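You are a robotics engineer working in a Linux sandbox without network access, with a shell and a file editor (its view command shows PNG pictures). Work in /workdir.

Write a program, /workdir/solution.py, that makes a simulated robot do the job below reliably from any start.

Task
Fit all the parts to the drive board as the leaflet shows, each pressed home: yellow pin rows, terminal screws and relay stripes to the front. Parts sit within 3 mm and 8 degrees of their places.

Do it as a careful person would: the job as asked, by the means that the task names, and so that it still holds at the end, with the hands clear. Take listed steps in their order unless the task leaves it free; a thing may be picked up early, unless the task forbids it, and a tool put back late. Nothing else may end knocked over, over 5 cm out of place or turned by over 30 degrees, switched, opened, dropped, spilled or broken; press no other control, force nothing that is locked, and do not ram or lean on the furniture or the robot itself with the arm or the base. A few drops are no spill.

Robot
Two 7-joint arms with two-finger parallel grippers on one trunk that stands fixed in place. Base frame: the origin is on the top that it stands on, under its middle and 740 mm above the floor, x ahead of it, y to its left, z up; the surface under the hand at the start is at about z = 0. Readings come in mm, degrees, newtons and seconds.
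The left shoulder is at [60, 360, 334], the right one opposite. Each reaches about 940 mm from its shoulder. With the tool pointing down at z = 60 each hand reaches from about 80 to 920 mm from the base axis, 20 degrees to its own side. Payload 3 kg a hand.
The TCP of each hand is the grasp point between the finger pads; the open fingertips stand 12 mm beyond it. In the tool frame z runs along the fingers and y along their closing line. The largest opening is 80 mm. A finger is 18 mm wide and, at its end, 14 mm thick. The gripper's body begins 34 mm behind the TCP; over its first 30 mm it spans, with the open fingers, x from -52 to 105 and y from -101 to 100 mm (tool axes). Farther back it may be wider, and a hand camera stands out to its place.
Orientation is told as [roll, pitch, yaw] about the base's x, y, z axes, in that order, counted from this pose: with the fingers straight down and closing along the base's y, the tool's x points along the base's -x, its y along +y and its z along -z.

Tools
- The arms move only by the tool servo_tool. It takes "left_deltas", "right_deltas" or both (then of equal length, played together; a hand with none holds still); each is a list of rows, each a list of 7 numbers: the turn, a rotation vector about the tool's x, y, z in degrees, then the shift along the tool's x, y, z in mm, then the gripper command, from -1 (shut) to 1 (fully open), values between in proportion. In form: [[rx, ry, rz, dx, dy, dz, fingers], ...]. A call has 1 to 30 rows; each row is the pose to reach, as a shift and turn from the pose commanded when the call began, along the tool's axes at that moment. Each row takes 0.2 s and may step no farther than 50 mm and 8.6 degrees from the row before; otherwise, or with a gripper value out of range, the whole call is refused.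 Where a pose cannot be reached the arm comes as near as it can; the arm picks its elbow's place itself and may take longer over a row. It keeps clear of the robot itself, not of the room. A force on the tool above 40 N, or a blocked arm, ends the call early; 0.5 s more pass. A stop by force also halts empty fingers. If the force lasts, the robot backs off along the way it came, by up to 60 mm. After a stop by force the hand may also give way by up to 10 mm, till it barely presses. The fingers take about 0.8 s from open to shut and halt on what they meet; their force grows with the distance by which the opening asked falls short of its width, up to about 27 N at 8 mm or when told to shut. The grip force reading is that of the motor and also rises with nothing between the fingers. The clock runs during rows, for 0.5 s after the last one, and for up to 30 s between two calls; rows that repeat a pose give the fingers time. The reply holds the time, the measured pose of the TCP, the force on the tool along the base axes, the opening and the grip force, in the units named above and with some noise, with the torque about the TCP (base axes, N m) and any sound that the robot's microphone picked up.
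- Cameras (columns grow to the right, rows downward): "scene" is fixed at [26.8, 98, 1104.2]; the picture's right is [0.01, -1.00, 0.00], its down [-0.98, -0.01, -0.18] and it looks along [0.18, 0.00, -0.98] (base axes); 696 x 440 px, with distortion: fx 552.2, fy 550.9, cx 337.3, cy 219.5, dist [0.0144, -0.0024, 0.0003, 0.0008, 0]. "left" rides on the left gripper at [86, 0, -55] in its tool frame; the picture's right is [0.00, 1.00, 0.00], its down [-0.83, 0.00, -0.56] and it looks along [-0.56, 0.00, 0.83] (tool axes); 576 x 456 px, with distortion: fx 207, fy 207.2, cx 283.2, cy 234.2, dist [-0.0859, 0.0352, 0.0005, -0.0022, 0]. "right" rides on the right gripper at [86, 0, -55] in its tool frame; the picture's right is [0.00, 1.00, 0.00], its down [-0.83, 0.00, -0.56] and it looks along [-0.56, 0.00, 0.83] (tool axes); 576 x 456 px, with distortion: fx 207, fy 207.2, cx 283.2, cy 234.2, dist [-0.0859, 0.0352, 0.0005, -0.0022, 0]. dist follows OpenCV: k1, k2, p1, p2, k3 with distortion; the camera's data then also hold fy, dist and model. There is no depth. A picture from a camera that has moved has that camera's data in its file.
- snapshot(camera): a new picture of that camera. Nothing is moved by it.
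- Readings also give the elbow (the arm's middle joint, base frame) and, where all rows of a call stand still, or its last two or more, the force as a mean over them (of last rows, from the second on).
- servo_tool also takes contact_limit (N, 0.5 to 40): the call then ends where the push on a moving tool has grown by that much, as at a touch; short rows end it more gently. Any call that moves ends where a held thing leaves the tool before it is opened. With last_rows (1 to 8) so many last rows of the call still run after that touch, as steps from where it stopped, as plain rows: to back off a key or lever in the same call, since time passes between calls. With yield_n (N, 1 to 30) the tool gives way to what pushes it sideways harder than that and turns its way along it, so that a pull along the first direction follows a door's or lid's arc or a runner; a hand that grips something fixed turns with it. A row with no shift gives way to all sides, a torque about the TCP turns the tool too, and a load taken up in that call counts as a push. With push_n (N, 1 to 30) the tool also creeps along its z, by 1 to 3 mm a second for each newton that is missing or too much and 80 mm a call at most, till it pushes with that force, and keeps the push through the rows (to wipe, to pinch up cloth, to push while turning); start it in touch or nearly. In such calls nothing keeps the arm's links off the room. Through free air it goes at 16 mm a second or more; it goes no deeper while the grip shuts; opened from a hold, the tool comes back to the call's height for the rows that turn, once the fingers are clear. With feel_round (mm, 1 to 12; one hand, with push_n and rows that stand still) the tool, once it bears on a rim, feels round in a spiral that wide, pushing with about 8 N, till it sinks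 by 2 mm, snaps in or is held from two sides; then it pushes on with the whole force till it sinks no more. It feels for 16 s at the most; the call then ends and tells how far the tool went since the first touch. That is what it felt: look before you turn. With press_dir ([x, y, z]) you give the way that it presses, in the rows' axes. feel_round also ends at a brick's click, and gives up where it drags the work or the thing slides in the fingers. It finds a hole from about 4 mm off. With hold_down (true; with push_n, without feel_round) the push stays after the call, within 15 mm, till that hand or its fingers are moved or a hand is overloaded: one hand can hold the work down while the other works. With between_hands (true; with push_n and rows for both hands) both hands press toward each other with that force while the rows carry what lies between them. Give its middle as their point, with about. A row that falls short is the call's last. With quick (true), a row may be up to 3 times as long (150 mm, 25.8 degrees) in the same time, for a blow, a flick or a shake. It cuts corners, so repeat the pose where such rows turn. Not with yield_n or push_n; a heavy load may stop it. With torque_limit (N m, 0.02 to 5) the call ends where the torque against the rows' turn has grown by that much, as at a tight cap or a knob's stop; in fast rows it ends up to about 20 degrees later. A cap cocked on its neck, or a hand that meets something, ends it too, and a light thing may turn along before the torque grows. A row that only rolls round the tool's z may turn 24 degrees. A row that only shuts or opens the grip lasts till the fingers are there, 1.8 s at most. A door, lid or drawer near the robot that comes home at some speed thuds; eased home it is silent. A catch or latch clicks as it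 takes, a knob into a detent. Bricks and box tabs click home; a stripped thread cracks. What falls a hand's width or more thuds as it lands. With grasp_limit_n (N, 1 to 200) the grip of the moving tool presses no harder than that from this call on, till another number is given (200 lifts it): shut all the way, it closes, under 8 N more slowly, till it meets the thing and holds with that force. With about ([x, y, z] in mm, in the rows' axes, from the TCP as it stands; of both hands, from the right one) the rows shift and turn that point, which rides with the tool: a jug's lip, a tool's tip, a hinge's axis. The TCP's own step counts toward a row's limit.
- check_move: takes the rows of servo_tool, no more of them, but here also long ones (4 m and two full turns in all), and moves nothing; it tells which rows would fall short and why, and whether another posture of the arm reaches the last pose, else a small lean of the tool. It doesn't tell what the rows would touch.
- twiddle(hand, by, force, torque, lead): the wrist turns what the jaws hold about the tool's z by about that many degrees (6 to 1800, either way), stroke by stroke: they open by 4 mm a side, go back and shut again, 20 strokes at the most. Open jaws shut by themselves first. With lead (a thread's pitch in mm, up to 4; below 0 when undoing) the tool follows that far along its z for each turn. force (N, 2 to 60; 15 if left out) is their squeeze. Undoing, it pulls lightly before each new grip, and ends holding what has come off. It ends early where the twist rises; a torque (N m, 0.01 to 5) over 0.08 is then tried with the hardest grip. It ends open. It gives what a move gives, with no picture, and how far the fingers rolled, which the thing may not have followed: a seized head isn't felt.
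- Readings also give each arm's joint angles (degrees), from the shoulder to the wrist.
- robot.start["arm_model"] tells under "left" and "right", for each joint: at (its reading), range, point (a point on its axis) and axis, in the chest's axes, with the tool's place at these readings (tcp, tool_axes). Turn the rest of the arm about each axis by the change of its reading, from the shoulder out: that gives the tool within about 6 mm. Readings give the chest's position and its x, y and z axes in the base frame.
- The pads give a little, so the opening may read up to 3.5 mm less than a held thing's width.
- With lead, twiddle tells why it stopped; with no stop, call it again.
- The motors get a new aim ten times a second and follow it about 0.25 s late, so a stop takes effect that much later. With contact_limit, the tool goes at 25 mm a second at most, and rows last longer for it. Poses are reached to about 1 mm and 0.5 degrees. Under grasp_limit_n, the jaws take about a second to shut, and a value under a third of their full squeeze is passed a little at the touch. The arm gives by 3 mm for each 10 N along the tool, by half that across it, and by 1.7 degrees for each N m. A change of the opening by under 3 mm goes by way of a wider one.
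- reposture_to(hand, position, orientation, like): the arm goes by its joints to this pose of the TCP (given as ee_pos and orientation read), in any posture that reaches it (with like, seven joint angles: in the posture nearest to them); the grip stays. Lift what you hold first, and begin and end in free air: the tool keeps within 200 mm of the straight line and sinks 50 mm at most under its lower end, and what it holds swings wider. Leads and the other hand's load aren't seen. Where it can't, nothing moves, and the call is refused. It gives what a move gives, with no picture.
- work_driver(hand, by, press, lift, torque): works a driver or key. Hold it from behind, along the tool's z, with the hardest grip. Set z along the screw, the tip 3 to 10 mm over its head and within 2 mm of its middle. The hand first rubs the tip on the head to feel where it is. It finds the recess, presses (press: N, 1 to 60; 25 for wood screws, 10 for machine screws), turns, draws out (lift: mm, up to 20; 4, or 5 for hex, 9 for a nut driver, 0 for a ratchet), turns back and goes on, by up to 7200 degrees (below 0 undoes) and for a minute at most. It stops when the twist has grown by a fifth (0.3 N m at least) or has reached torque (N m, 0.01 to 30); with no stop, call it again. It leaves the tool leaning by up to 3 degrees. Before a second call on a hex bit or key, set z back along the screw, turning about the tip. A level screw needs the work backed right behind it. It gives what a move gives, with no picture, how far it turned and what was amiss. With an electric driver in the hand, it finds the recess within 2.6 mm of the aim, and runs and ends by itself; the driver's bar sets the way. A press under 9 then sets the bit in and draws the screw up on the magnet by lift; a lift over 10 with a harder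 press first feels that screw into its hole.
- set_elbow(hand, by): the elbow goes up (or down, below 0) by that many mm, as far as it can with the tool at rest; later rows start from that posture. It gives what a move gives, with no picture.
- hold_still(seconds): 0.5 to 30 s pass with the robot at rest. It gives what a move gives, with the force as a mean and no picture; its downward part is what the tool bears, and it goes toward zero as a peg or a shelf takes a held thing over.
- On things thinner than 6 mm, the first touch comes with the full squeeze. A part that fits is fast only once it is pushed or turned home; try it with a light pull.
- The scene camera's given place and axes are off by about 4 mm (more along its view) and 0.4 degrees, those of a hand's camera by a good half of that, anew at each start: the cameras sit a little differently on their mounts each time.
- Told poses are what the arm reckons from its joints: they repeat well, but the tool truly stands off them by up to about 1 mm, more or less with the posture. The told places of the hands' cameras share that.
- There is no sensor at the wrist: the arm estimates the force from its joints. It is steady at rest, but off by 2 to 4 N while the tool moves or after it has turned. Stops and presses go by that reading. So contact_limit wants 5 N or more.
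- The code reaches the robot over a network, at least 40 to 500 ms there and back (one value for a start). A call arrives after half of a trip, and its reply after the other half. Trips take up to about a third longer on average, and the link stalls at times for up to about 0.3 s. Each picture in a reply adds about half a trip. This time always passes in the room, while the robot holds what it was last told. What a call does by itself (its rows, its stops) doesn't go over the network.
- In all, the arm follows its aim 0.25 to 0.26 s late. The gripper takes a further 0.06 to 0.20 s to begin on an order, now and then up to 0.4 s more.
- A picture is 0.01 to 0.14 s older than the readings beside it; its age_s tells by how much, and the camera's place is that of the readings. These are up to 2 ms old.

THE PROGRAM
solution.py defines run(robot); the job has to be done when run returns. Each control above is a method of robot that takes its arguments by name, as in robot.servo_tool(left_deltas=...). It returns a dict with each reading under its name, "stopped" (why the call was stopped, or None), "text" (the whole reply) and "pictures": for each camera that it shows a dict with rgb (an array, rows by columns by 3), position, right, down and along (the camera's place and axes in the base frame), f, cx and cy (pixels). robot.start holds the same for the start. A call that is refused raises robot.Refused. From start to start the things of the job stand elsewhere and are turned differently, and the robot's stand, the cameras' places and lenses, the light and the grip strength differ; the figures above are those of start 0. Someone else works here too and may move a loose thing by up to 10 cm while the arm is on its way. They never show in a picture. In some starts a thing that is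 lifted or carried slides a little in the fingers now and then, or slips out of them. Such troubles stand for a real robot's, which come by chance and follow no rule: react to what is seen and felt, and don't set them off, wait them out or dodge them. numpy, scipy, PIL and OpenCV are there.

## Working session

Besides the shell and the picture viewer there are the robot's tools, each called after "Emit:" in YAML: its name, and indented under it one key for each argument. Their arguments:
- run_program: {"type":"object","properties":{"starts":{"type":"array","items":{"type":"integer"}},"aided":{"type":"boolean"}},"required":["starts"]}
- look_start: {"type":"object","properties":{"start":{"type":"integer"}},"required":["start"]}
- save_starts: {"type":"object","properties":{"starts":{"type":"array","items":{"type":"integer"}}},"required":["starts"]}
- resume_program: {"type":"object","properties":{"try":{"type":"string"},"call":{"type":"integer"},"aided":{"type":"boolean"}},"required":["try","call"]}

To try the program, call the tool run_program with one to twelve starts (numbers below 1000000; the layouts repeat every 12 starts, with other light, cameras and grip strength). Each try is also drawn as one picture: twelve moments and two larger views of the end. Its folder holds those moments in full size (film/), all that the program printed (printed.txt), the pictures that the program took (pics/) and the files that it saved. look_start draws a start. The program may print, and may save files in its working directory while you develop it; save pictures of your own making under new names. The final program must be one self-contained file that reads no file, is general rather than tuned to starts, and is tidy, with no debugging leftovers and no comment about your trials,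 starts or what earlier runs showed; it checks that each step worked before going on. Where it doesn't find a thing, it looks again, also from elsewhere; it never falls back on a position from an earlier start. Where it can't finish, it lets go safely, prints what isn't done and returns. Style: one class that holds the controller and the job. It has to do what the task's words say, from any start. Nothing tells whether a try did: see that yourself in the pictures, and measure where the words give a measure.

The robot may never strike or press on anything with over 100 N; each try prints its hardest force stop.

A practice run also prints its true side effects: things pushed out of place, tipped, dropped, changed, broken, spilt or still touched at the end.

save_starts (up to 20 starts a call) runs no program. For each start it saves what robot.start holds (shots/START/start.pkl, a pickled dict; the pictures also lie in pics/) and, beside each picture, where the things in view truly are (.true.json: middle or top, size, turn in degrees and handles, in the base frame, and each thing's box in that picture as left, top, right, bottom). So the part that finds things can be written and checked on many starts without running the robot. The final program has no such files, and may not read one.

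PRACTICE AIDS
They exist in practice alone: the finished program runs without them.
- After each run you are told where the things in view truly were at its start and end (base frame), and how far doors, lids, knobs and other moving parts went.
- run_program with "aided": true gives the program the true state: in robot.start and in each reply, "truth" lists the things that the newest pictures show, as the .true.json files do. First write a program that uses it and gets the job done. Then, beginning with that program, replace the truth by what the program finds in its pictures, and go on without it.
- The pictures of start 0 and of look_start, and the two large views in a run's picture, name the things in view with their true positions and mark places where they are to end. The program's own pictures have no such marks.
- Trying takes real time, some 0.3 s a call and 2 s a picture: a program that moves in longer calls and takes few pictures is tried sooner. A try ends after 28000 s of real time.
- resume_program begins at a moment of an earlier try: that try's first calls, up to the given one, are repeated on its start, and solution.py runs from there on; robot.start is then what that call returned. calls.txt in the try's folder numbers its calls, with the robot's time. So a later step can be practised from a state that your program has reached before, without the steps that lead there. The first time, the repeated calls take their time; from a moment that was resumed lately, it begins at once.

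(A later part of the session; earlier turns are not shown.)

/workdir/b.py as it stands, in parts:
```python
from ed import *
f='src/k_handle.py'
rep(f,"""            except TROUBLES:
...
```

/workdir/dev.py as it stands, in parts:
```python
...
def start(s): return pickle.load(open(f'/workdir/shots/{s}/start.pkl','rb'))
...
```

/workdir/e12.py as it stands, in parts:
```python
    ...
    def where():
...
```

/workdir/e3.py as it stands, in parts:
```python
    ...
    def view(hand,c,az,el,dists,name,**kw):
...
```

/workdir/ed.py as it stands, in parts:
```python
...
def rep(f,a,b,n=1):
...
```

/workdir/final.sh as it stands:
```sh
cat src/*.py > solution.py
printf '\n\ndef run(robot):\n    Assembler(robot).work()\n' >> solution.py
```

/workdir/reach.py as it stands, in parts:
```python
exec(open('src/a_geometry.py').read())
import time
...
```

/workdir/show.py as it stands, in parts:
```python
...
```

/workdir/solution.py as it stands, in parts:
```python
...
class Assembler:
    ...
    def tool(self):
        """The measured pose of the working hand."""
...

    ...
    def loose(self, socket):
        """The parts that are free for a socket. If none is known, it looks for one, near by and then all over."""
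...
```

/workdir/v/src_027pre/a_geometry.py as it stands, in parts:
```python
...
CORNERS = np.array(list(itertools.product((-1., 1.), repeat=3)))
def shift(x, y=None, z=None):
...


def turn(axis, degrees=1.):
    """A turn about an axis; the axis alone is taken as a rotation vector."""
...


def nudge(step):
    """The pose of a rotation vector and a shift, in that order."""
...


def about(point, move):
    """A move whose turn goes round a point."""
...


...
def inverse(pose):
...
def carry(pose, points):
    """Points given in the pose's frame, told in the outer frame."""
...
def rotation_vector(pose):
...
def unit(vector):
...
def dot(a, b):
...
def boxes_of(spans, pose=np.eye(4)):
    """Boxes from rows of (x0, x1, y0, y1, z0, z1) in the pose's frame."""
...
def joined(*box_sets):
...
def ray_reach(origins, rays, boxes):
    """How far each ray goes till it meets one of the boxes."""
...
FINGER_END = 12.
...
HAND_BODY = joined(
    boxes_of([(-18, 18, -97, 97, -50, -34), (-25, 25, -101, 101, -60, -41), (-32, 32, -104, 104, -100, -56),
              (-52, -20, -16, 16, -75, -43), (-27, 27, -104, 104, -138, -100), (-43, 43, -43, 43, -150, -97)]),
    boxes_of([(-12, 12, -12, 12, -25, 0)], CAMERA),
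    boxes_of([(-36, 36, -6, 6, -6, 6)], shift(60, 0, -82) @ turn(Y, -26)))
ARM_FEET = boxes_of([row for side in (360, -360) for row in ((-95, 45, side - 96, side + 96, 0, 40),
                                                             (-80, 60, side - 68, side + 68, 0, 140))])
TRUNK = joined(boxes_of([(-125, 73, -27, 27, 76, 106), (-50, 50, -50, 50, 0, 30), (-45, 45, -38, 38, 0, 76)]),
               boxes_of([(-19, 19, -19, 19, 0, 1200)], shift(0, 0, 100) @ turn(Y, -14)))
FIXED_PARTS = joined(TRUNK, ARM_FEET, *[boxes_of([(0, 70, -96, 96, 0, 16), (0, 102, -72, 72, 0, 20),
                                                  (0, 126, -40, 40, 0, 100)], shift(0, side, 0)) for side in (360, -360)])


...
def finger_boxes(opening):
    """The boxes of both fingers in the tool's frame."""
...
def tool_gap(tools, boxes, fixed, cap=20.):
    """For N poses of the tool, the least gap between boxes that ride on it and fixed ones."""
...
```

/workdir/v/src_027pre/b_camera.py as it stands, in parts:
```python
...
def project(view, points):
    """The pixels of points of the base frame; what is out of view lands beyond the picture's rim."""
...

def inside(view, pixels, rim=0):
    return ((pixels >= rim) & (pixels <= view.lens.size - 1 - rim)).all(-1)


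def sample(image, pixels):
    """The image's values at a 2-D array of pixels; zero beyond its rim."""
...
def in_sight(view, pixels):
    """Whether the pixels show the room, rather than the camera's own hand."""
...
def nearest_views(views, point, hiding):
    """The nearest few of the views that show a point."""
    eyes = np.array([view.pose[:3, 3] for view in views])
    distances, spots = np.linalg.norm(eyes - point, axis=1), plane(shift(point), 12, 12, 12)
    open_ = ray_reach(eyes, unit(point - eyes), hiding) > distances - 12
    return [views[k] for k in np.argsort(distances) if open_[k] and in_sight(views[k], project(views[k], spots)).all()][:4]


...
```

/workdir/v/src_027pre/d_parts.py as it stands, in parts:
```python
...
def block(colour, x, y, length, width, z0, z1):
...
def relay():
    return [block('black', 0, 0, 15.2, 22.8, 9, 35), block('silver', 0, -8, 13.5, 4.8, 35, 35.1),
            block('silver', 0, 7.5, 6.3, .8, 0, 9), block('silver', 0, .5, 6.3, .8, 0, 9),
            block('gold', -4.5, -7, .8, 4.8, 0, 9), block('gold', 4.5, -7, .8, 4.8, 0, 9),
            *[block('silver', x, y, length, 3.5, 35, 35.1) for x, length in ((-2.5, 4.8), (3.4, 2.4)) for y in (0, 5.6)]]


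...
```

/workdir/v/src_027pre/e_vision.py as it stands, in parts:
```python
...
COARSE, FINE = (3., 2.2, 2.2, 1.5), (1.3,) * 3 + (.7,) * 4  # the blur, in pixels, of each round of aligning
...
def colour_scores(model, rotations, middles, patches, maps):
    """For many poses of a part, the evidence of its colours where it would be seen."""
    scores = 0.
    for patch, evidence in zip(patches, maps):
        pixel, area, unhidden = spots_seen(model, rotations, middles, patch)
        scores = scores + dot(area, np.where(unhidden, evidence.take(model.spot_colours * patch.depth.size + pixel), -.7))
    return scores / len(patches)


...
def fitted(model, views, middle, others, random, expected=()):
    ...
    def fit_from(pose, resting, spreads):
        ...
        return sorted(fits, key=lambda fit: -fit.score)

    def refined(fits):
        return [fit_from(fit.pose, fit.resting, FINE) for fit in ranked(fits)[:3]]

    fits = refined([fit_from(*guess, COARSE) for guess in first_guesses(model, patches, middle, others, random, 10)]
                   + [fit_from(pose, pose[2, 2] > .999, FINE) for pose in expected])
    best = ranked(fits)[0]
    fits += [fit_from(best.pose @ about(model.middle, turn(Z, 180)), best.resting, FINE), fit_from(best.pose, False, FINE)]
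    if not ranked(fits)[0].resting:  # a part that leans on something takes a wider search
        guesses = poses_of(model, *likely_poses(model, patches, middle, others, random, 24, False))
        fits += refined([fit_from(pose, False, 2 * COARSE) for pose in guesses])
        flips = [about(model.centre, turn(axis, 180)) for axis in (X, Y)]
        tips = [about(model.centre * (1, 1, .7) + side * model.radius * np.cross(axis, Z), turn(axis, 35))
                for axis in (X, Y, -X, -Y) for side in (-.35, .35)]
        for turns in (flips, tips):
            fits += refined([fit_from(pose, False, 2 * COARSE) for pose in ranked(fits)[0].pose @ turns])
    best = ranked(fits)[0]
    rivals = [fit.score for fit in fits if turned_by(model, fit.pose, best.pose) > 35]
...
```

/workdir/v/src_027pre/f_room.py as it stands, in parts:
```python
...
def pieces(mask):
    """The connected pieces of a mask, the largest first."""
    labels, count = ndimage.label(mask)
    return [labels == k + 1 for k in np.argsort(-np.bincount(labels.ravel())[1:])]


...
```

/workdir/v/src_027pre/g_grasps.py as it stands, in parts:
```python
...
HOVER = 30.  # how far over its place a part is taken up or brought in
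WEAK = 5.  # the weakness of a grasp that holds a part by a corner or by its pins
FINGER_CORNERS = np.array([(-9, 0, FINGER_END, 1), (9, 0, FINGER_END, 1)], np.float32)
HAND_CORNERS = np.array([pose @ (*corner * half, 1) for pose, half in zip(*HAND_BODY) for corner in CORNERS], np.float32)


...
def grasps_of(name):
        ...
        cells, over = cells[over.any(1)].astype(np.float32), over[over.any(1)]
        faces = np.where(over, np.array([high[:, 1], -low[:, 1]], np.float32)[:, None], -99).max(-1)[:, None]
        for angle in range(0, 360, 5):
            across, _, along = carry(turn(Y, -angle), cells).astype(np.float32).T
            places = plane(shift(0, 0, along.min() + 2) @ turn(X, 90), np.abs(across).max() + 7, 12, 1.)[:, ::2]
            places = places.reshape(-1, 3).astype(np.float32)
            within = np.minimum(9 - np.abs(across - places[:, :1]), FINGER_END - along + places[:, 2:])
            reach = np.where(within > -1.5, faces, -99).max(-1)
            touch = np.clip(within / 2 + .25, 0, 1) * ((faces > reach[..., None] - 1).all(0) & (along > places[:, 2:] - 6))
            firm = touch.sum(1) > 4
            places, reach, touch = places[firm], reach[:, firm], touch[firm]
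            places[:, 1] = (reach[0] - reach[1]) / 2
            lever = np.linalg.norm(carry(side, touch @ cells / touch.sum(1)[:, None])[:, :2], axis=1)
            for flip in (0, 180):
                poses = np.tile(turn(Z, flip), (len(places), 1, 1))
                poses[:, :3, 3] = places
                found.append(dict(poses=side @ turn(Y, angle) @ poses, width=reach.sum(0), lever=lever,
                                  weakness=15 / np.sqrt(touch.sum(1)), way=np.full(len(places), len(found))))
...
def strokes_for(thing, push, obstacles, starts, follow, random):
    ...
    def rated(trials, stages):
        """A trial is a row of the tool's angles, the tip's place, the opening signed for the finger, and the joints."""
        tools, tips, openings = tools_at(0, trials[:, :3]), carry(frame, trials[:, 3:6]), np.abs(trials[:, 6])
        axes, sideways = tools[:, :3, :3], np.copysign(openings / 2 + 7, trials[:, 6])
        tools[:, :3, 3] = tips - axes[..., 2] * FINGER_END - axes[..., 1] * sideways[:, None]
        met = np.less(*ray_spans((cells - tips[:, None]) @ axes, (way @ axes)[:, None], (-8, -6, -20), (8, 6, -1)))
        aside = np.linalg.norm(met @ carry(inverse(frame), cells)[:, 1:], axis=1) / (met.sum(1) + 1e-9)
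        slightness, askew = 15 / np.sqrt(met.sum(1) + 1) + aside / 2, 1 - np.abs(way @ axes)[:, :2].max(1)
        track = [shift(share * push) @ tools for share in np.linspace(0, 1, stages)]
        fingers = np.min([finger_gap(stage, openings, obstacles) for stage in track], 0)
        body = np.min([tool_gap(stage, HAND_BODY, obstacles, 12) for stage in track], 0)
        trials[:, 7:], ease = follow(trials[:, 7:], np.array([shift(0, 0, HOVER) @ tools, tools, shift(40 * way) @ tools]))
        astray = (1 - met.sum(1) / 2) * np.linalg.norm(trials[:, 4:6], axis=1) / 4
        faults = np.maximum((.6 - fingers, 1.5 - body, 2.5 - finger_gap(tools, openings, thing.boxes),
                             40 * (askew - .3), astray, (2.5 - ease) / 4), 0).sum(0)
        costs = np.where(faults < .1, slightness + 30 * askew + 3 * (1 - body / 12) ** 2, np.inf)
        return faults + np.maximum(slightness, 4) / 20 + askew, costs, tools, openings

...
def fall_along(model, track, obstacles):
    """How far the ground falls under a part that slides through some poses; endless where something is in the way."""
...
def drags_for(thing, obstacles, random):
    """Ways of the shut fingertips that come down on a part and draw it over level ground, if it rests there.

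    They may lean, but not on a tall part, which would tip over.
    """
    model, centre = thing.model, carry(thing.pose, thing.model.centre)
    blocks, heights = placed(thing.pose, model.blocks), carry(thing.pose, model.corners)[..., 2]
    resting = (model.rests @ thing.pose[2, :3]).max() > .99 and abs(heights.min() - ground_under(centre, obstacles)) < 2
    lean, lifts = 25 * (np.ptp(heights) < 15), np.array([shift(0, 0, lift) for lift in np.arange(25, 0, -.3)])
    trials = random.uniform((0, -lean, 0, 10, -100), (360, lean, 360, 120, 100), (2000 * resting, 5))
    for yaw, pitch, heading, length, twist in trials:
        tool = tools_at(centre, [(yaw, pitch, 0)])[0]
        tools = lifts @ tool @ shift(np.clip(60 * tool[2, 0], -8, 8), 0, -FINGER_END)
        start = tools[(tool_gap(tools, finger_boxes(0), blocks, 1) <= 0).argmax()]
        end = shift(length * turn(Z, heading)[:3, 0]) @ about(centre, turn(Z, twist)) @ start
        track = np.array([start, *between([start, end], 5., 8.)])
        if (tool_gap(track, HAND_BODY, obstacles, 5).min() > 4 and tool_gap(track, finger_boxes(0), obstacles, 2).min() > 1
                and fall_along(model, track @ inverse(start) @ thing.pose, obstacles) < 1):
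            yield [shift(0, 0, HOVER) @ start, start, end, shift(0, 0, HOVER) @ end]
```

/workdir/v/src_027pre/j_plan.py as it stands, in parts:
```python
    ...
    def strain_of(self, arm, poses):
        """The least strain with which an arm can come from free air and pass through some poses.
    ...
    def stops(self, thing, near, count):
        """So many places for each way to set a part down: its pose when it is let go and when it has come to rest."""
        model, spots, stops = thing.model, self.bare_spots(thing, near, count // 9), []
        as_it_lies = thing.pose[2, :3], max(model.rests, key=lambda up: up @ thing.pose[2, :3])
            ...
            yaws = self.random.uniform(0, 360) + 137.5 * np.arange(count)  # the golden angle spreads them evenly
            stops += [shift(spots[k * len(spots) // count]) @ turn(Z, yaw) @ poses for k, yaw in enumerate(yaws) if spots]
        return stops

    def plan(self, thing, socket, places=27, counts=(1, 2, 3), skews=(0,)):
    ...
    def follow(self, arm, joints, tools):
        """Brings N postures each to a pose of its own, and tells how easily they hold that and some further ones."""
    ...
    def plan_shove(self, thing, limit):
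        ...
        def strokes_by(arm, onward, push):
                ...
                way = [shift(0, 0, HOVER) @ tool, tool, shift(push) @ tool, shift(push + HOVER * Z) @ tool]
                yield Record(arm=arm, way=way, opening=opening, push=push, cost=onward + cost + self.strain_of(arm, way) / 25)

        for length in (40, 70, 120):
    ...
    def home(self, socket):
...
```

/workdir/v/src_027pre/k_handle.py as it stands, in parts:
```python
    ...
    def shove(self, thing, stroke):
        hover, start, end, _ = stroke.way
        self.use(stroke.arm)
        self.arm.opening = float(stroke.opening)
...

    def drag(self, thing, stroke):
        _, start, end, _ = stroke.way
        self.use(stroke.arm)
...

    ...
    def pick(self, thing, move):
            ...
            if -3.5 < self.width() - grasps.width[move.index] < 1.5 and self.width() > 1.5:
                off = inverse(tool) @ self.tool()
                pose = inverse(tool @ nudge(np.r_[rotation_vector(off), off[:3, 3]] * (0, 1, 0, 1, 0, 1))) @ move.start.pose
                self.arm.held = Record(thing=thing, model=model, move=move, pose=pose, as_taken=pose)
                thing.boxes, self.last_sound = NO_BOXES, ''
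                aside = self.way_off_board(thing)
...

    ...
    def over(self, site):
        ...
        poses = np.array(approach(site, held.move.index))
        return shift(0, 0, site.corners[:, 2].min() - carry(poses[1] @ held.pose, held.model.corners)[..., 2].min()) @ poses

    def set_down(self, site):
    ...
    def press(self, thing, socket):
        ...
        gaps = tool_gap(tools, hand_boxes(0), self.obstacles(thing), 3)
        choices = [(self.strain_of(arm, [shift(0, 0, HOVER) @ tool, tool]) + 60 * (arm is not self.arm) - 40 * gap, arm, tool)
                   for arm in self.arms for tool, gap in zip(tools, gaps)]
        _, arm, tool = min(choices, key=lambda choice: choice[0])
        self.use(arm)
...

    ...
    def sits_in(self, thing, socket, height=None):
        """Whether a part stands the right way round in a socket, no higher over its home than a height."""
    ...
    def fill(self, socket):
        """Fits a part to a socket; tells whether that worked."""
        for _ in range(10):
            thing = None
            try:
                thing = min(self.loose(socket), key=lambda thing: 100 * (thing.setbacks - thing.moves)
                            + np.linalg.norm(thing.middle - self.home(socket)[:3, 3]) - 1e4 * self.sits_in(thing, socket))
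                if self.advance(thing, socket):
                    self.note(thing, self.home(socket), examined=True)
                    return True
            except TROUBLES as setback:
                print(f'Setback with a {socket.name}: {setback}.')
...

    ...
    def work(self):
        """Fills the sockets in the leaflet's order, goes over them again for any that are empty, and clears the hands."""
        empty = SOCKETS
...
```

```bash
cd /workdir && cat ed.py && cat > a.py <<'EOF'
from ed import *
rep('src/b_camera.py','''def inside(view, pixels, rim=0):
    return ((pixels >= rim) & (pixels <= view.lens.size - 1 - rim)).all(-1)


''','')
rep('src/f_room.py','labels, count = ndimage.label(mask)','labels = ndimage.label(mask)[0]')
rep('src/k_handle.py','        hover, start, end, _ = stroke.way','        _, start, end, _ = stroke.way')
rep('src/a_geometry.py','''FIXED_PARTS = joined(TRUNK, ARM_FEET, *[boxes_of([(0, 70, -96, 96, 0, 16), (0, 102, -72, 72, 0, 20),
                                                  (0, 126, -40, 40, 0, 100)], shift(0, side, 0)) for side in (360, -360)])
''','''FOOT_FRONT = [(0, 70, -96, 96, 0, 16), (0, 102, -72, 72, 0, 20), (0, 126, -40, 40, 0, 100)]
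FIXED_PARTS = joined(TRUNK, ARM_FEET, *[boxes_of(FOOT_FRONT, shift(0, side, 0)) for side in (360, -360)])
''')
rep('src/b_camera.py','''    open_ = ray_reach(eyes, unit(point - eyes), hiding) > distances - 12
    return [views[k] for k in np.argsort(distances) if open_[k] and in_sight(views[k], project(views[k], spots)).all()][:4]
''','''    unhidden = ray_reach(eyes, unit(point - eyes), hiding) > distances - 12
    views = [views[k] for k in np.argsort(distances) if unhidden[k]]
    return [view for view in views if in_sight(view, project(view, spots)).all()][:4]
''')
rep('src/d_parts.py','''            *[block('silver', x, y, length, 3.5, 35, 35.1) for x, length in ((-2.5, 4.8), (3.4, 2.4)) for y in (0, 5.6)]]
''','''            *[block('silver', x, y, size, 3.5, 35, 35.1) for x, size in ((-2.5, 4.8), (3.4, 2.4)) for y in (0, 5.6)]]
''')
rep('src/e_vision.py','''        scores = scores + dot(area, np.where(unhidden, evidence.take(model.spot_colours * patch.depth.size + pixel), -.7))
''','''        found = evidence.take(model.spot_colours * patch.depth.size + pixel)
        scores = scores + dot(area, np.where(unhidden, found, -.7))
''')
rep('src/e_vision.py','''    fits += [fit_from(best.pose @ about(model.middle, turn(Z, 180)), best.resting, FINE), fit_from(best.pose, False, FINE)]
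''','''    fits += [fit_from(best.pose @ about(model.middle, turn(Z, 180)), best.resting, FINE),
             fit_from(best.pose, False, FINE)]
''')
rep('src/g_grasps.py','''HAND_CORNERS = np.array([pose @ (*corner * half, 1) for pose, half in zip(*HAND_BODY) for corner in CORNERS], np.float32)
''','''HAND_CORNERS = np.float32([pose @ (*corner * half, 1) for pose, half in zip(*HAND_BODY) for corner in CORNERS])
''')
rep('src/g_grasps.py','''FINGER_CORNERS = np.array([(-9, 0, FINGER_END, 1), (9, 0, FINGER_END, 1)], np.float32)
''','''FINGER_CORNERS = np.float32([(-9, 0, FINGER_END, 1), (9, 0, FINGER_END, 1)])
''')
rep('src/g_grasps.py','''            touch = np.clip(within / 2 + .25, 0, 1) * ((faces > reach[..., None] - 1).all(0) & (along > places[:, 2:] - 6))
''','''            pinched = (faces > reach[..., None] - 1).all(0) & (along > places[:, 2:] - 6)
            touch = np.clip(within / 2 + .25, 0, 1) * pinched
''')
rep('src/g_grasps.py','''        trials[:, 7:], ease = follow(trials[:, 7:], np.array([shift(0, 0, HOVER) @ tools, tools, shift(40 * way) @ tools]))
''','''        passed = np.array([shift(0, 0, HOVER) @ tools, tools, shift(40 * way) @ tools])
        trials[:, 7:], ease = follow(trials[:, 7:], passed)
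''')
rep('src/g_grasps.py','''        if (tool_gap(track, HAND_BODY, obstacles, 5).min() > 4 and tool_gap(track, finger_boxes(0), obstacles, 2).min() > 1
                and fall_along(model, track @ inverse(start) @ thing.pose, obstacles) < 1):
''','''        if (tool_gap(track, HAND_BODY, obstacles, 5).min() > 4
                and tool_gap(track, finger_boxes(0), obstacles, 2).min() > 1
                and fall_along(model, track @ inverse(start) @ thing.pose, obstacles) < 1):
''')
rep('src/j_plan.py','''            stops += [shift(spots[k * len(spots) // count]) @ turn(Z, yaw) @ poses for k, yaw in enumerate(yaws) if spots]
''','''            stops += [shift(spots[k * len(spots) // count]) @ turn(Z, yaw) @ poses
                      for k, yaw in enumerate(yaws) if spots]
''')
rep('src/j_plan.py','''                yield Record(arm=arm, way=way, opening=opening, push=push, cost=onward + cost + self.strain_of(arm, way) / 25)
''','''                cost = onward + cost + self.strain_of(arm, way) / 25
                yield Record(arm=arm, way=way, opening=opening, push=push, cost=cost)
''')
rep('src/k_handle.py','''                off = inverse(tool) @ self.tool()
                pose = inverse(tool @ nudge(np.r_[rotation_vector(off), off[:3, 3]] * (0, 1, 0, 1, 0, 1))) @ move.start.pose
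''','''                off = inverse(tool) @ self.tool()
                along_pads = np.r_[rotation_vector(off), off[:3, 3]] * (0, 1, 0, 1, 0, 1)
                pose = inverse(tool @ nudge(along_pads)) @ move.start.pose
''')
rep('src/k_handle.py','''        return shift(0, 0, site.corners[:, 2].min() - carry(poses[1] @ held.pose, held.model.corners)[..., 2].min()) @ poses
''','''        lowest = carry(poses[1] @ held.pose, held.model.corners)[..., 2].min()
        return shift(0, 0, site.corners[:, 2].min() - lowest) @ poses
''')
rep('src/k_handle.py','''        choices = [(self.strain_of(arm, [shift(0, 0, HOVER) @ tool, tool]) + 60 * (arm is not self.arm) - 40 * gap, arm, tool)
                   for arm in self.arms for tool, gap in zip(tools, gaps)]
''','''        choices = [(self.strain_of(arm, [shift(0, 0, HOVER) @ tool, tool]) + 60 * (arm is not self.arm) - 40 * gap,
                    arm, tool) for arm in self.arms for tool, gap in zip(tools, gaps)]
''')
rep('src/k_handle.py','''        """Fits a part to a socket; tells whether that worked."""
        for _ in range(10):
            thing = None
            try:
                thing = min(self.loose(socket), key=lambda thing: 100 * (thing.setbacks - thing.moves)
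                            + np.linalg.norm(thing.middle - self.home(socket)[:3, 3]) - 1e4 * self.sits_in(thing, socket))
''','''        """Fits a part to a socket; tells whether that worked."""
        def trouble(part):
            distance = np.linalg.norm(part.middle - self.home(socket)[:3, 3])
            return 100 * (part.setbacks - part.moves) + distance - 1e4 * self.sits_in(part, socket)

        for _ in range(10):
            thing = None
            try:
                thing = min(self.loose(socket), key=trouble)
''')
rep('src/k_handle.py','''"""Fills the sockets in the leaflet's order, goes over them again for any that are empty, and clears the hands."""''','''"""Fills the sockets in the leaflet's order, goes over them again for empty ones, and clears the hands."""''')
EOF
python3 a.py && sh final.sh && awk 'length>120{print FILENAME": "FNR": "$0}' solution.py; python3 -c "import solution" && diff -r src v/src_027pre | grep -c '^[<>]' ; grep -n "^from solution\|^import\|^from" dev.py | head
```

```text
import sys
def rep(f,a,b,n=1):
    s=open('/workdir/'+f).read()
    assert s.count(a)>=1 and (n==0 or s.count(a)==n),(f,a[:60],s.count(a))
    open('/workdir/'+f,'w').write(s.replace(a,b))
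def swap(f,start,end,new):
    "replace from start up to (not including) end"
    s=open('/workdir/'+f).read(); i=s.index(start); j=s.index(end,i+1) if end else len(s)
    open('/workdir/'+f,'w').write(s[:i]+new+s[j:])
63
1:import os; os.environ["OMP_NUM_THREADS"]=os.environ["OPENBLAS_NUM_THREADS"]="1"
2:import glob,pickle,time,sys,json,os
4:from show import *
```

```bash
cd /workdir && sed -n 1,12p dev.py && cat > b.py <<'EOF'
import ast,builtins,symtable,sys
src=open('solution.py').read()
top=symtable.symtable(src,'s','exec')
g={s.get_name() for s in top.get_symbols() if s.is_assigned() or s.is_imported() or s.is_namespace()}
used=set()
def walk(t):
    for s in t.get_symbols():
        if s.is_referenced() and (s.is_global() or t is top):
            used.add(s.get_name())
            if s.get_name() not in g and not hasattr(builtins,s.get_name()): print('undefined',t.get_name(),s.get_name())
    if t.get_type()=='function':
        free=set()
        def fr(c):
            for s in c.get_symbols():
                if s.is_free(): free.add(s.get_name())
            for d in c.get_children(): fr(d)
        for c in t.get_children(): fr(c)
        for s in t.get_symbols():
            if s.is_local() and not s.is_referenced() and s.get_name() not in free and s.get_name() not in('_','.0','self'): print('unused local',t.get_name(),s.get_name())
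    for c in t.get_children(): walk(c)
walk(top)
print('unused globals',g-used)
tree=ast.parse(src)
meth={n.name for c in tree.body if isinstance(c,ast.ClassDef) for n in c.body if isinstance(n,ast.FunctionDef)}
attrs={n.attr for n in ast.walk(tree) if isinstance(n,ast.Attribute)}
print('unused methods',meth-attrs)
EOF
python3 b.py; cat >> dev.py <<'EOF'
def inside(view, pixels, rim=0):
    return ((pixels >= rim) & (pixels <= view.lens.size - 1 - rim)).all(-1)
EOF
time timeout 500 python3 t21.py "[0,5]" 1 2>&1 | tail -20
```

```text
import os; os.environ["OMP_NUM_THREADS"]=os.environ["OPENBLAS_NUM_THREADS"]="1"
import glob,pickle,time,sys,json,os
_s=''.join(open(_f).read() for _f in sorted(glob.glob('/workdir/src/*.py'))); open('/tmp/all.py','w').write(_s); exec(compile(_s,'/tmp/all.py','exec'))
from show import *
np.set_printoptions(suppress=True,precision=2,linewidth=200,legacy="1.25")
_L={}
def mkview(p):
    k=(p['f'],p['cx'],p['cy'])
    if k not in _L:
        _L[k]=lens_of(p); _L[k].clear=clear_of_hand(_L[k],80) if p['f']==207 else np.ones(p['rgb'].shape[:2],np.uint8)
    return Record(rgb=p['rgb'],pose=camera_pose(p),told=camera_pose(p),lens=_L[k],clear=_L[k].clear)
def start(s): return pickle.load(open(f'/workdir/shots/{s}/start.pkl','rb'))
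unused local between whole
unused local finger_boxes opening
unused local nearest_views spots
unused local nearest_views unhidden
unused local module strip
unused local module y
unused local spread_directions angle
unused local colour_chances light
unused local colour_chances sheen
unused local painted weights
unused local judged seen
unused local table_tints hand
unused local lean_of front
unused local lean_of heights
unused local lean_of lean
unused local find_clutter details
unused local sightings total
unused local sightings weight
unused local landings_of axis
unused local landings_of ends
unused local check_room raised
unused local obstacles but
unused local ways_out way
unused local sweep ys
unused local loose others
unused local stops spots
unused local press top
unused local press gaps
unused local work tries
unused globals {'FOOT_FRONT', 'run'}
unused methods {'__init__'}
L0 white radi [194 424   6]  61c 69s | SHOVE l [ 20. -35.   0.] c23.1 o74 t49 | l x c11.7 w4.8 [40 1.4 s101]>[40 1.2 s11]
L0 purple gyr [417 501   6]  51c 7s | l y c8.7 w2.3 [-15 0.3 s26]>[-15 1.2 s101] !swung
L0 red driver [445 360  11]  43c 3s | r y c4.6 w1.7 [-25 0.5 s17]>[-25 0.9 s17] !swung
L0 red driver [442 452  11]  87c 17s | DRAG l [427. 469.  11.] tw-7 | l x c15.0 w5.0 [-0 2.4 s102]>[-0 2.4 s52] !swung
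L0 yellow bla [417  45   2]  65c 11s | DRAG l [419.  33.   2.] tw19 | l x c17.5 w3.1 [14 0.5 s11]>[14 0.4 s11] @[317 -71  16] t86 | l x c9.5 w3.5 [41 1.2 s13]>[-45 1.4 s115] !swung
L0 red blade  [ 290 -274    2]  57c 4s | l x c12.3 w3.5 [41 2.6 s19]>[-45 1.4 s116] !swung
L0 green term [214 157   6]  75c 14s | l x c16.8 w1.4 [-30 0.6 s216]>[50 1.5 s20] @[319 -81  15] t10 !swung | r y c3.6 w1.0 [-0 0.0 s19]>[-0 0.1 s18]
L0 calls 781 repost 172 slack -2 time 151
L5 purple gyr [132 468   5]  119c 111s | SHOVE l [10. 39.  0.] c32.6 o79 t-53 | SHOVE l [ 35. -20.   0.] c19.5 o56 t-12 | l y c11.1 w1.7 [-5 0.0 s180]>[-5 0.4 s131] !swung
L5 blue proce [350 458  21]  61c 10s | l y c7.0 w1.6 [5 0.0 s77]>[5 0.4 s117] !swung
L5 red driver [447 417  11]  49c 5s | l y c5.9 w1.8 [-5 0.0 s14]>[-5 0.1 s129] !swung
L5 red driver [419 597  11]  47c 4s | l y c6.2 w2.1 [40 0.8 s24]>[40 0.9 s22] !swung
L5 yellow bla [153  82   2]  60c 6s | l x c14.8 w3.5 [41 2.1 s100]>[-45 1.4 s189] !swung
L5 blue blade [445 -49   2]  69c 8s | r x c15.8 w2.5 [-4 0.5 s9]>[-4 0.3 s30] @[218  -9  16] t86 !swung | r x c8.9 w3.4 [-31 1.4 s29]>[55 2.5 s42]
L5 red blade  [401  29   2]  58c 6s | r x c17.8 w4.0 [1 2.0 s10]>[1 0.1 s18] @[224 -25  16] t86 | r x c8.4 w3.2 [56 2.8 s15]>[-30 0.7 s12]
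L5 orange ter [440  21  10]  30c 2s | r y c2.6 w1.3 [-0 0.1 s10]>[-0 0.1 s19] !swung
L5 calls 780 repost 187 slack 1 time 178
real	2m58.016s
user	5m23.091s
sys	0m3.727s
```

```bash
cd /workdir && sh final.sh && cp -r src v/src_027 && cp solution.py v/solution_027.py
```

```text
(no output)
```

Emit:
run_program:
  starts: [168,169,170,171,172,173,174,175]

```text
start 168: the program ran to its end; ended at 2569 s after 1213 calls; force stops 0; side effects: none; picture: runs/027_start168/film.png
truly, at the start (base frame, mm): blue processor module middle [225.0, 228.0, 20.0], turned -19.0 degrees; purple gyro module middle [417.0, 501.0, 5.0], turned 83.0 degrees; white radio module middle [194.0, 424.0, 6.0], turned -70.0 degrees; red driver module middle [445.0, 360.0, 11.0], turned 20.0 degrees; green terminal plug middle [214.0, 157.0, 6.0], turned 84.0 degrees; red driver module middle [442.0, 452.0, 11.0], turned -8.0 degrees; green terminal plug middle [256.0, -167.0, 10.0], turned -68.0 degrees; red driver module middle [418.0, 19.0, 11.0], turned 131.0 degrees; green terminal plug middle [149.0, 106.0, 10.0], turned 160.0 degrees; orange terminal plug middle [185.0, -167.0, 10.0], turned 58.0 degrees; black relay middle [428.0, -65.0, 23.0], turned -90.0 degrees; black relay middle [426.0, -244.0, 18.0], turned -82.0 degrees; red blade fuse middle [290.0, -275.0, 2.0], turned 140.0 degrees; blue blade fuse middle [475.0, -54.0, 2.0], turned -94.0 degrees; yellow blade fuse middle [417.0, 45.0, 2.0], turned 43.0 degrees; leaflet middle [584.0, 209.0, 133.0], turned -87.0 degrees
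truly, at the end (base frame, mm): blue processor module middle [278.0, 206.0, 31.0], turned -90.0 degrees; purple gyro module middle [278.0, 148.0, 29.0], turned -90.0 degrees; white radio module middle [278.0, 98.0, 30.0], turned -90.0 degrees; red driver module middle [328.0, 224.0, 35.0], turned -90.0 degrees; green terminal plug middle [374.0, 224.0, 32.0], turned -90.0 degrees; red driver module middle [328.0, 144.0, 35.0], turned -91.0 degrees; green terminal plug middle [374.0, 144.0, 32.0], turned -90.0 degrees; red driver module middle [328.0, 184.0, 35.0], turned -90.0 degrees; green terminal plug middle [374.0, 184.0, 32.0], turned -90.0 degrees; orange terminal plug middle [374.0, 50.0, 32.0], turned -90.0 degrees; black relay middle [372.0, 98.0, 40.0], turned -90.0 degrees; black relay middle [328.0, 98.0, 40.0], turned -90.0 degrees; red blade fuse middle [338.0, 50.0, 34.0], turned 90.0 degrees; blue blade fuse middle [306.0, 50.0, 33.0], turned -90.0 degrees; yellow blade fuse middle [274.0, 50.0, 33.0], turned 90.0 degrees
Setback with a white radio module: the left arm finds no way there.
Setback with a white radio module: the left arm finds no way there.
Setback with a blue blade fuse: the fingers missed the blue blade fuse.
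Setback with a blue blade fuse: the fingers missed the blue blade fuse.
Setback with a blue blade fuse: the fingers missed the blue blade fuse.
Setback with a blue blade fuse: the fingers missed the blue blade fuse.
Setback with a blue blade fuse: the fingers missed the blue blade fuse.
Setback with a orange terminal plug: the orange terminal plug is not where it was seen.
Setback with a green terminal plug: the left arm stopped: stopped in row 8 (left hand): the held thing left the tool; the commanded pose is now the measured one.

start 169: the program ran to its end; ended at 2010 s after 831 calls; force stops 0; side effects: none; picture: runs/027_start169/film.png
truly, at the start (base frame, mm): blue processor module middle [431.0, 295.0, 7.0], turned -100.0 degrees; purple gyro module middle [352.0, 391.0, 19.0], turned 164.0 degrees; white radio module middle [416.0, 85.0, 9.0], turned -12.0 degrees; red driver module middle [455.0, 416.0, 11.0], turned 18.0 degrees; green terminal plug middle [138.0, 27.0, 10.0], turned -34.0 degrees; red driver module middle [398.0, 517.0, 11.0], turned -117.0 degrees; green terminal plug middle [397.0, -133.0, 10.0], turned 74.0 degrees; red driver module middle [454.0, 485.0, 11.0], turned 167.0 degrees; green terminal plug middle [281.0, -264.0, 10.0], turned -93.0 degrees; orange terminal plug middle [264.0, -222.0, 10.0], turned 16.0 degrees; black relay middle [390.0, 7.0, 24.0], turned -13.0 degrees; black relay middle [323.0, -108.0, 23.0], turned 86.0 degrees; red blade fuse middle [141.0, 94.0, 2.0], turned 47.0 degrees; blue blade fuse middle [408.0, -96.0, 2.0], turned 79.0 degrees; yellow blade fuse middle [434.0, 183.0, 2.0], turned -115.0 degrees; module pad middle [283.0, 387.0, 7.0], turned -95.0 degrees
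truly, at the end (base frame, mm): blue processor module middle [278.0, 207.0, 31.0], turned -90.0 degrees; purple gyro module middle [278.0, 148.0, 29.0], turned -90.0 degrees; white radio module middle [278.0, 98.0, 30.0], turned -90.0 degrees; red driver module middle [328.0, 224.0, 35.0], turned -90.0 degrees; green terminal plug middle [374.0, 224.0, 32.0], turned -90.0 degrees; red driver module middle [328.0, 144.0, 35.0], turned -90.0 degrees; green terminal plug middle [374.0, 184.0, 32.0], turned -90.0 degrees; red driver module middle [328.0, 184.0, 35.0], turned -90.0 degrees; green terminal plug middle [374.0, 144.0, 32.0], turned -90.0 degrees; orange terminal plug middle [374.0, 50.0, 32.0], turned -91.0 degrees; black relay middle [372.0, 98.0, 40.0], turned -89.0 degrees; black relay middle [328.0, 98.0, 40.0], turned -90.0 degrees; red blade fuse middle [338.0, 50.0, 34.0], turned 90.0 degrees; blue blade fuse middle [306.0, 50.0, 33.0], turned -90.0 degrees; yellow blade fuse middle [274.0, 50.0, 33.0], turned -90.0 degrees
Setback with a yellow blade fuse: the yellow blade fuse is not where it was seen.

start 170: the program ran to its end; ended at 2538 s after 1171 calls; force stops 0; side effects: none; picture: runs/027_start170/film.png
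truly, at the start (base frame, mm): blue processor module middle [397.0, 294.0, 10.0], turned -22.0 degrees; purple gyro module middle [246.0, 453.0, 19.0], turned 159.0 degrees; white radio module middle [192.0, 300.0, 6.0], turned 138.0 degrees; red driver module middle [440.0, 380.0, 8.0], turned 133.0 degrees; green terminal plug middle [478.0, -123.0, 10.0], turned 10.0 degrees; red driver module middle [421.0, 474.0, 11.0], turned -36.0 degrees; green terminal plug middle [221.0, -270.0, 10.0], turned -49.0 degrees; red driver module middle [336.0, 522.0, 11.0], turned 9.0 degrees; green terminal plug middle [83.0, -65.0, 10.0], turned 7.0 degrees; orange terminal plug middle [449.0, 62.0, 10.0], turned -92.0 degrees; black relay middle [398.0, -25.0, 12.0], turned 1.0 degrees; black relay middle [382.0, -132.0, 23.0], turned 89.0 degrees; red blade fuse middle [461.0, 21.0, 2.0], turned -50.0 degrees; blue blade fuse middle [412.0, 191.0, 6.0], turned 10.0 degrees; yellow blade fuse middle [287.0, -14.0, 2.0], turned 40.0 degrees; leaflet middle [605.0, 187.0, 133.0], turned -86.0 degrees
truly, at the end (base frame, mm): blue processor module middle [278.0, 206.0, 31.0], turned -90.0 degrees; purple gyro module middle [278.0, 148.0, 28.0], turned -90.0 degrees; white radio module middle [278.0, 98.0, 31.0], turned -90.0 degrees; red driver module middle [328.0, 224.0, 35.0], turned -90.0 degrees; green terminal plug middle [374.0, 224.0, 32.0], turned -90.0 degrees; red driver module middle [328.0, 184.0, 35.0], turned -90.0 degrees; green terminal plug middle [374.0, 144.0, 32.0], turned -89.0 degrees; red driver module middle [328.0, 144.0, 35.0], turned -90.0 degrees; green terminal plug middle [374.0, 184.0, 32.0], turned -90.0 degrees; orange terminal plug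 middle [374.0, 50.0, 32.0], turned -90.0 degrees; black relay middle [372.0, 98.0, 40.0], turned -90.0 degrees; black relay middle [328.0, 98.0, 40.0], turned -90.0 degrees; red blade fuse middle [338.0, 51.0, 33.0], turned -90.0 degrees; blue blade fuse middle [306.0, 50.0, 34.0], turned 90.0 degrees; yellow blade fuse middle [274.0, 50.0, 34.0], turned 90.0 degrees
Setback with a blue processor module: the blue processor module is not where it was seen.
Setback with a green terminal plug: the right arm stopped: stopped (right hand): the held thing left the tool; the commanded pose is now the measured one.

start 171: the program ran to its end; ended at 1850 s after 854 calls; force stops 0; side effects: none; picture: runs/027_start171/film.png
truly, at the start (base frame, mm): blue processor module middle [336.0, 431.0, 12.0], turned 99.0 degrees; purple gyro module middle [314.0, 333.0, 5.0], turned 55.0 degrees; white radio module middle [286.0, 344.0, 6.0], turned 164.0 degrees; red driver module middle [392.0, 302.0, 11.0], turned -144.0 degrees; red driver module middle [189.0, 214.0, 11.0], turned -177.0 degrees; green terminal plug middle [143.0, -47.0, 10.0], turned 70.0 degrees; red driver module middle [423.0, 204.0, 11.0], turned 33.0 degrees; green terminal plug middle [449.0, -92.0, 10.0], turned -146.0 degrees; orange terminal plug middle [506.0, -193.0, 10.0], turned 99.0 degrees; black relay middle [392.0, 13.0, 24.0], turned -32.0 degrees; black relay middle [376.0, -122.0, 23.0], turned 90.0 degrees; red blade fuse middle [319.0, -31.0, 2.0], turned -157.0 degrees; blue blade fuse middle [452.0, -135.0, 2.0], turned -20.0 degrees; yellow blade fuse middle [140.0, 57.0, 2.0], turned 169.0 degrees; leaflet middle [605.0, 88.0, 133.0], turned -98.0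 degrees; module pad middle [421.0, 415.0, 7.0], turned -82.0 degrees
truly, at the end (base frame, mm): blue processor module middle [278.0, 207.0, 31.0], turned -90.0 degrees; purple gyro module middle [278.0, 148.0, 29.0], turned -90.0 degrees; white radio module middle [278.0, 98.0, 31.0], turned -90.0 degrees; red driver module middle [328.0, 184.0, 35.0], turned -90.0 degrees; green terminal plug middle [374.0, 144.0, 32.0], turned -90.0 degrees; red driver module middle [328.0, 144.0, 35.0], turned -90.0 degrees; green terminal plug middle [374.0, 184.0, 32.0], turned -90.0 degrees; red driver module middle [328.0, 224.0, 35.0], turned -90.0 degrees; green terminal plug middle [374.0, 224.0, 32.0], turned -89.0 degrees; orange terminal plug middle [374.0, 50.0, 32.0], turned -90.0 degrees; black relay middle [372.0, 98.0, 40.0], turned -90.0 degrees; black relay middle [328.0, 98.0, 40.0], turned -90.0 degrees; red blade fuse middle [338.0, 50.0, 33.0], turned -90.0 degrees; blue blade fuse middle [306.0, 50.0, 33.0], turned -90.0 degrees; yellow blade fuse middle [274.0, 50.0, 33.0], turned 90.0 degrees

start 172: the program ran to its end; ended at 2298 s after 1095 calls; force stops 0; side effects: none; picture: runs/027_start172/film.png
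truly, at the start (base frame, mm): blue processor module middle [189.0, 699.0, 21.0], turned 167.0 degrees; purple gyro module middle [127.0, 614.0, 5.0], turned -168.0 degrees; white radio module middle [385.0, 678.0, 6.0], turned -174.0 degrees; red driver module middle [378.0, 545.0, 11.0], turned 135.0 degrees; green terminal plug middle [271.0, -31.0, 10.0], turned 5.0 degrees; red driver module middle [150.0, 448.0, 11.0], turned -93.0 degrees; green terminal plug middle [403.0, 409.0, 10.0], turned 36.0 degrees; red driver module middle [125.0, 544.0, 11.0], turned 39.0 degrees; green terminal plug middle [479.0, 195.0, 10.0], turned 144.0 degrees; orange terminal plug middle [415.0, 259.0, 10.0], turned 45.0 degrees; black relay middle [291.0, 221.0, 12.0], turned -169.0 degrees; black relay middle [311.0, 119.0, 23.0], turned 93.0 degrees; red blade fuse middle [160.0, 161.0, 2.0], turned 9.0 degrees; blue blade fuse middle [36.0, 98.0, 2.0], turned -45.0 degrees; yellow blade fuse middle [406.0, 314.0, 2.0], turned -134.0 degrees; leaflet middle [504.0, -245.0, 133.0], turned -90.0 degrees
truly, at the end (base frame, mm): blue processor module middle [228.0, 456.0, 30.0], turned -90.0 degrees; purple gyro module middle [228.0, 398.0, 30.0], turned -90.0 degrees; white radio module middle [228.0, 348.0, 30.0], turned -90.0 degrees; red driver module middle [278.0, 474.0, 35.0], turned -90.0 degrees; green terminal plug middle [323.0, 394.0, 32.0], turned -90.0 degrees; red driver module middle [278.0, 434.0, 35.0], turned -90.0 degrees; green terminal plug middle [324.0, 474.0, 32.0], turned -90.0 degrees; red driver module middle [278.0, 394.0, 34.0], turned -90.0 degrees; green terminal plug middle [324.0, 434.0, 32.0], turned -90.0 degrees; orange terminal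 plug middle [324.0, 300.0, 32.0], turned -90.0 degrees; black relay middle [322.0, 348.0, 40.0], turned -90.0 degrees; black relay middle [278.0, 348.0, 40.0], turned -90.0 degrees; red blade fuse middle [288.0, 300.0, 34.0], turned -90.0 degrees; blue blade fuse middle [256.0, 300.0, 34.0], turned -90.0 degrees; yellow blade fuse middle [224.0, 300.0, 34.0], turned -90.0 degrees

start 173: the program ran to its end; ended at 2087 s after 1082 calls; force stops 0; side effects: none; picture: runs/027_start173/film.png
truly, at the start (base frame, mm): blue processor module middle [350.0, 458.0, 21.0], turned -14.0 degrees; purple gyro module middle [132.0, 468.0, 5.0], turned 77.0 degrees; white radio module middle [198.0, 277.0, 6.0], turned -31.0 degrees; red driver module middle [419.0, 597.0, 11.0], turned -91.0 degrees; green terminal plug middle [185.0, -171.0, 10.0], turned 23.0 degrees; red driver module middle [447.0, 417.0, 11.0], turned -25.0 degrees; green terminal plug middle [252.0, 99.0, 16.0], turned -120.0 degrees; red driver module middle [452.0, 519.0, 11.0], turned -8.0 degrees; green terminal plug middle [409.0, -111.0, 10.0], turned 140.0 degrees; orange terminal plug middle [440.0, 21.0, 10.0], turned 14.0 degrees; black relay middle [342.0, 102.0, 24.0], turned -101.0 degrees; black relay middle [336.0, -47.0, 23.0], turned 86.0 degrees; red blade fuse middle [402.0, 30.0, 2.0], turned 133.0 degrees; blue blade fuse middle [446.0, -48.0, 2.0], turned 97.0 degrees; yellow blade fuse middle [154.0, 83.0, 2.0], turned 134.0 degrees; leaflet middle [586.0, 161.0, 133.0], turned -92.0 degrees
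truly, at the end (base frame, mm): blue processor module middle [278.0, 306.0, 31.0], turned -90.0 degrees; purple gyro module middle [278.0, 248.0, 30.0], turned -91.0 degrees; white radio module middle [278.0, 198.0, 30.0], turned -90.0 degrees; red driver module middle [328.0, 244.0, 35.0], turned -90.0 degrees; green terminal plug middle [374.0, 245.0, 32.0], turned -90.0 degrees; red driver module middle [328.0, 324.0, 35.0], turned -89.0 degrees; green terminal plug middle [374.0, 324.0, 32.0], turned -90.0 degrees; red driver module middle [328.0, 284.0, 35.0], turned -90.0 degrees; green terminal plug middle [374.0, 284.0, 32.0], turned -90.0 degrees; orange terminal plug middle [374.0, 150.0, 32.0], turned -90.0 degrees; black relay middle [372.0, 198.0, 40.0], turned -90.0 degrees; black relay middle [328.0, 198.0, 40.0], turned -90.0 degrees; red blade fuse middle [338.0, 150.0, 33.0], turned -90.0 degrees; blue blade fuse middle [306.0, 151.0, 34.0], turned 90.0 degrees; yellow blade fuse middle [274.0, 150.0, 34.0], turned 90.0 degrees
Setback with a red driver module: the left arm stopped: stopped (left hand): the held thing left the tool; the commanded pose is now the measured one.
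Setback with a green terminal plug: the left arm stopped: stopped in row 22 (left hand): the held thing left the tool; the commanded pose is now the measured one.

start 174: the program ran to its end; ended at 2909 s after 1492 calls; force stops 0; side effects: none; picture: runs/027_start174/film.png
truly, at the start (base frame, mm): blue processor module middle [444.0, 633.0, 7.0], turned -4.0 degrees; purple gyro module middle [305.0, 584.0, 19.0], turned 21.0 degrees; white radio module middle [209.0, 608.0, 6.0], turned -63.0 degrees; red driver module middle [205.0, 564.0, 11.0], turned 68.0 degrees; green terminal plug middle [401.0, 217.0, 16.0], turned -173.0 degrees; red driver module middle [242.0, 737.0, 4.0], turned -180.0 degrees; green terminal plug middle [460.0, 247.0, 10.0], turned -111.0 degrees; red driver module middle [395.0, 468.0, 17.0], turned -99.0 degrees; green terminal plug middle [87.0, 225.0, 10.0], turned 123.0 degrees; orange terminal plug middle [418.0, 182.0, 10.0], turned 74.0 degrees; black relay middle [346.0, 94.0, 23.0], turned -91.0 degrees; black relay middle [346.0, 42.0, 23.0], turned 89.0 degrees; red blade fuse middle [383.0, 115.0, 2.0], turned 81.0 degrees; blue blade fuse middle [456.0, 148.0, 2.0], turned -160.0 degrees; yellow blade fuse middle [411.0, 336.0, 6.0], turned 171.0 degrees; module pad middle [320.0, 602.0, 7.0], turned -90.0 degrees
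truly, at the end (base frame, mm): blue processor module middle [278.0, 406.0, 30.0], turned -90.0 degrees; purple gyro module middle [278.0, 348.0, 29.0], turned -90.0 degrees; red driver module middle [328.0, 384.0, 35.0], turned -90.0 degrees; green terminal plug middle [374.0, 384.0, 32.0], turned -91.0 degrees; red driver module middle [328.0, 344.0, 35.0], turned -90.0 degrees; green terminal plug middle [374.0, 424.0, 32.0], turned -90.0 degrees; red driver module middle [328.0, 424.0, 34.0], turned -90.0 degrees; green terminal plug middle [374.0, 344.0, 32.0], turned -90.0 degrees; orange terminal plug middle [374.0, 250.0, 32.0], turned -90.0 degrees; black relay middle [372.0, 298.0, 40.0], turned -90.0 degrees; black relay middle [328.0, 298.0, 40.0], turned -90.0 degrees; red blade fuse middle [338.0, 250.0, 34.0], turned -90.0 degrees; blue blade fuse middle [306.0, 250.0, 34.0], turned -90.0 degrees; yellow blade fuse middle [274.0, 250.0, 34.0], turned -90.0 degrees
Setback with a white radio module: the left arm stopped: stopped (left hand): the held thing left the tool; the commanded pose is now the measured one.
Setback with a white radio module: the white radio module is not where it was seen.
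Setback with a white radio module: the white radio module is not where it was seen.
Setback with a white radio module: the white radio module is not where it was seen.
Setback with a white radio module: no white radio module is to be seen.
Setback with a white radio module: no white radio module is to be seen.
Setback with a white radio module: no white radio module is to be seen.
Setback with a red driver module: the red driver module has left the fingers.
Setback with a white radio module: no white radio module is to be seen.
Setback with a white radio module: no white radio module is to be seen.
Not done: a white radio module is not fitted.

start 175: the program ran to its end; ended at 6759 s after 2443 calls; force stops 1, the hardest at 40 N; side effects: none; picture: runs/027_start175/film.png
truly, at the start (base frame, mm): purple gyro module middle [410.0, 472.0, 5.0], turned 142.0 degrees; white radio module middle [185.0, 658.0, 6.0], turned -87.0 degrees; red driver module middle [366.0, 526.0, 11.0], turned 97.0 degrees; green terminal plug middle [449.0, -75.0, 10.0], turned 166.0 degrees; red driver module middle [297.0, 498.0, 25.0], turned -137.0 degrees; green terminal plug middle [149.0, 256.0, 10.0], turned -135.0 degrees; red driver module middle [229.0, 593.0, 25.0], turned -38.0 degrees; green terminal plug middle [228.0, -104.0, 10.0], turned -116.0 degrees; orange terminal plug middle [379.0, 324.0, 10.0], turned -49.0 degrees; black relay middle [353.0, 91.0, 23.0], turned -92.0 degrees; black relay middle [351.0, 39.0, 23.0], turned 88.0 degrees; red blade fuse middle [42.0, 218.0, 2.0], turned 44.0 degrees; blue blade fuse middle [198.0, 148.0, 8.0], turned 151.0 degrees; yellow blade fuse middle [128.0, -65.0, 2.0], turned 31.0 degrees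; module pad middle [274.0, 540.0, 7.0], turned -88.0 degrees; leaflet middle [520.0, 198.0, 133.0], turned -93.0 degrees
truly, at the end (base frame, mm): blue processor module middle [228.0, 356.0, 30.0], turned -90.0 degrees; purple gyro module middle [228.0, 298.0, 29.0], turned -90.0 degrees; white radio module middle [228.0, 248.0, 32.0], turned -90.0 degrees; red driver module middle [278.0, 334.0, 35.0], turned -90.0 degrees; green terminal plug middle [45.0, -61.0, 8.0], turned 118.0 degrees; red driver module middle [278.0, 374.0, 35.0], turned -90.0 degrees; green terminal plug middle [324.0, 374.0, 32.0], turned -89.0 degrees; red driver module middle [278.0, 294.0, 35.0], turned -90.0 degrees; green terminal plug middle [324.0, 334.0, 32.0], turned -90.0 degrees; orange terminal plug middle [324.0, 200.0, 32.0], turned -90.0 degrees; black relay middle [322.0, 248.0, 40.0], turned -90.0 degrees; black relay middle [278.0, 248.0, 40.0], turned -90.0 degrees; red blade fuse middle [288.0, 200.0, 33.0], turned -90.0 degrees; blue blade fuse middle [256.0, 200.0, 33.0], turned -90.0 degrees; yellow blade fuse middle [224.0, 200.0, 34.0], turned -90.0 degrees
blue processor module.
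Setback with a green terminal plug: the right arm finds no way there.
Setback with a green terminal plug: the left arm finds no way there.
Setback with a green terminal plug: the right arm stopped: stopped (right hand): the held thing left the tool; the commanded pose is now the measured one.
Setback with a green terminal plug: the green terminal plug is not where it was seen.
Setback with a green terminal plug: there is no way to take up the green terminal plug.
Setback with a green terminal plug: no camera can get a view.
Setback with a green terminal plug: no camera can get a view.
Setback with a green terminal plug: no camera can get a view.
Setback with a green terminal plug: no camera can get a view.
Setback with a green terminal plug: the green terminal plug is not where it was seen.
Setback with a green terminal plug: the green terminal plug is not where it was seen.
Setback with a green terminal plug: the green terminal plug is not where it was seen.
Setback with a green terminal plug: no camera can get a view.
Setback with a green terminal plug: there is no way to take up the green terminal plug.
Setback with a green terminal plug: the green terminal plug is not where it was seen.
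Setback with a green terminal plug: no green terminal plug is to be seen.
Setback with a green terminal plug: the green terminal plug is not where it was seen.
Setback with a green terminal plug: no camera can get a view.
Setback with a green terminal plug: the green terminal plug is not where it was seen.
Setback with a green terminal plug: no green terminal plug is to be seen.
Setback with a green terminal plug: the green terminal plug is not where it was seen.
Setback with a green terminal plug: no green terminal plug is to be seen.
Setback with a green terminal plug: no camera can get a view.
Setback with a green terminal plug: the green terminal plug is not where it was seen.
Setback with a green terminal plug: no camera can get a view.
Setback with a green terminal plug: no camera can get a view.
Setback with a green terminal plug: the green terminal plug is not where it was seen.
Setback with a green terminal plug: no green terminal plug is to be seen.
Setback with a green terminal plug: the green terminal plug is not where it was seen.
Setback with a green terminal plug: the green terminal plug is not where it was seen.
Setback with a green terminal plug: no green terminal plug is to be seen.
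Not done: a green terminal plug is not fitted.
```

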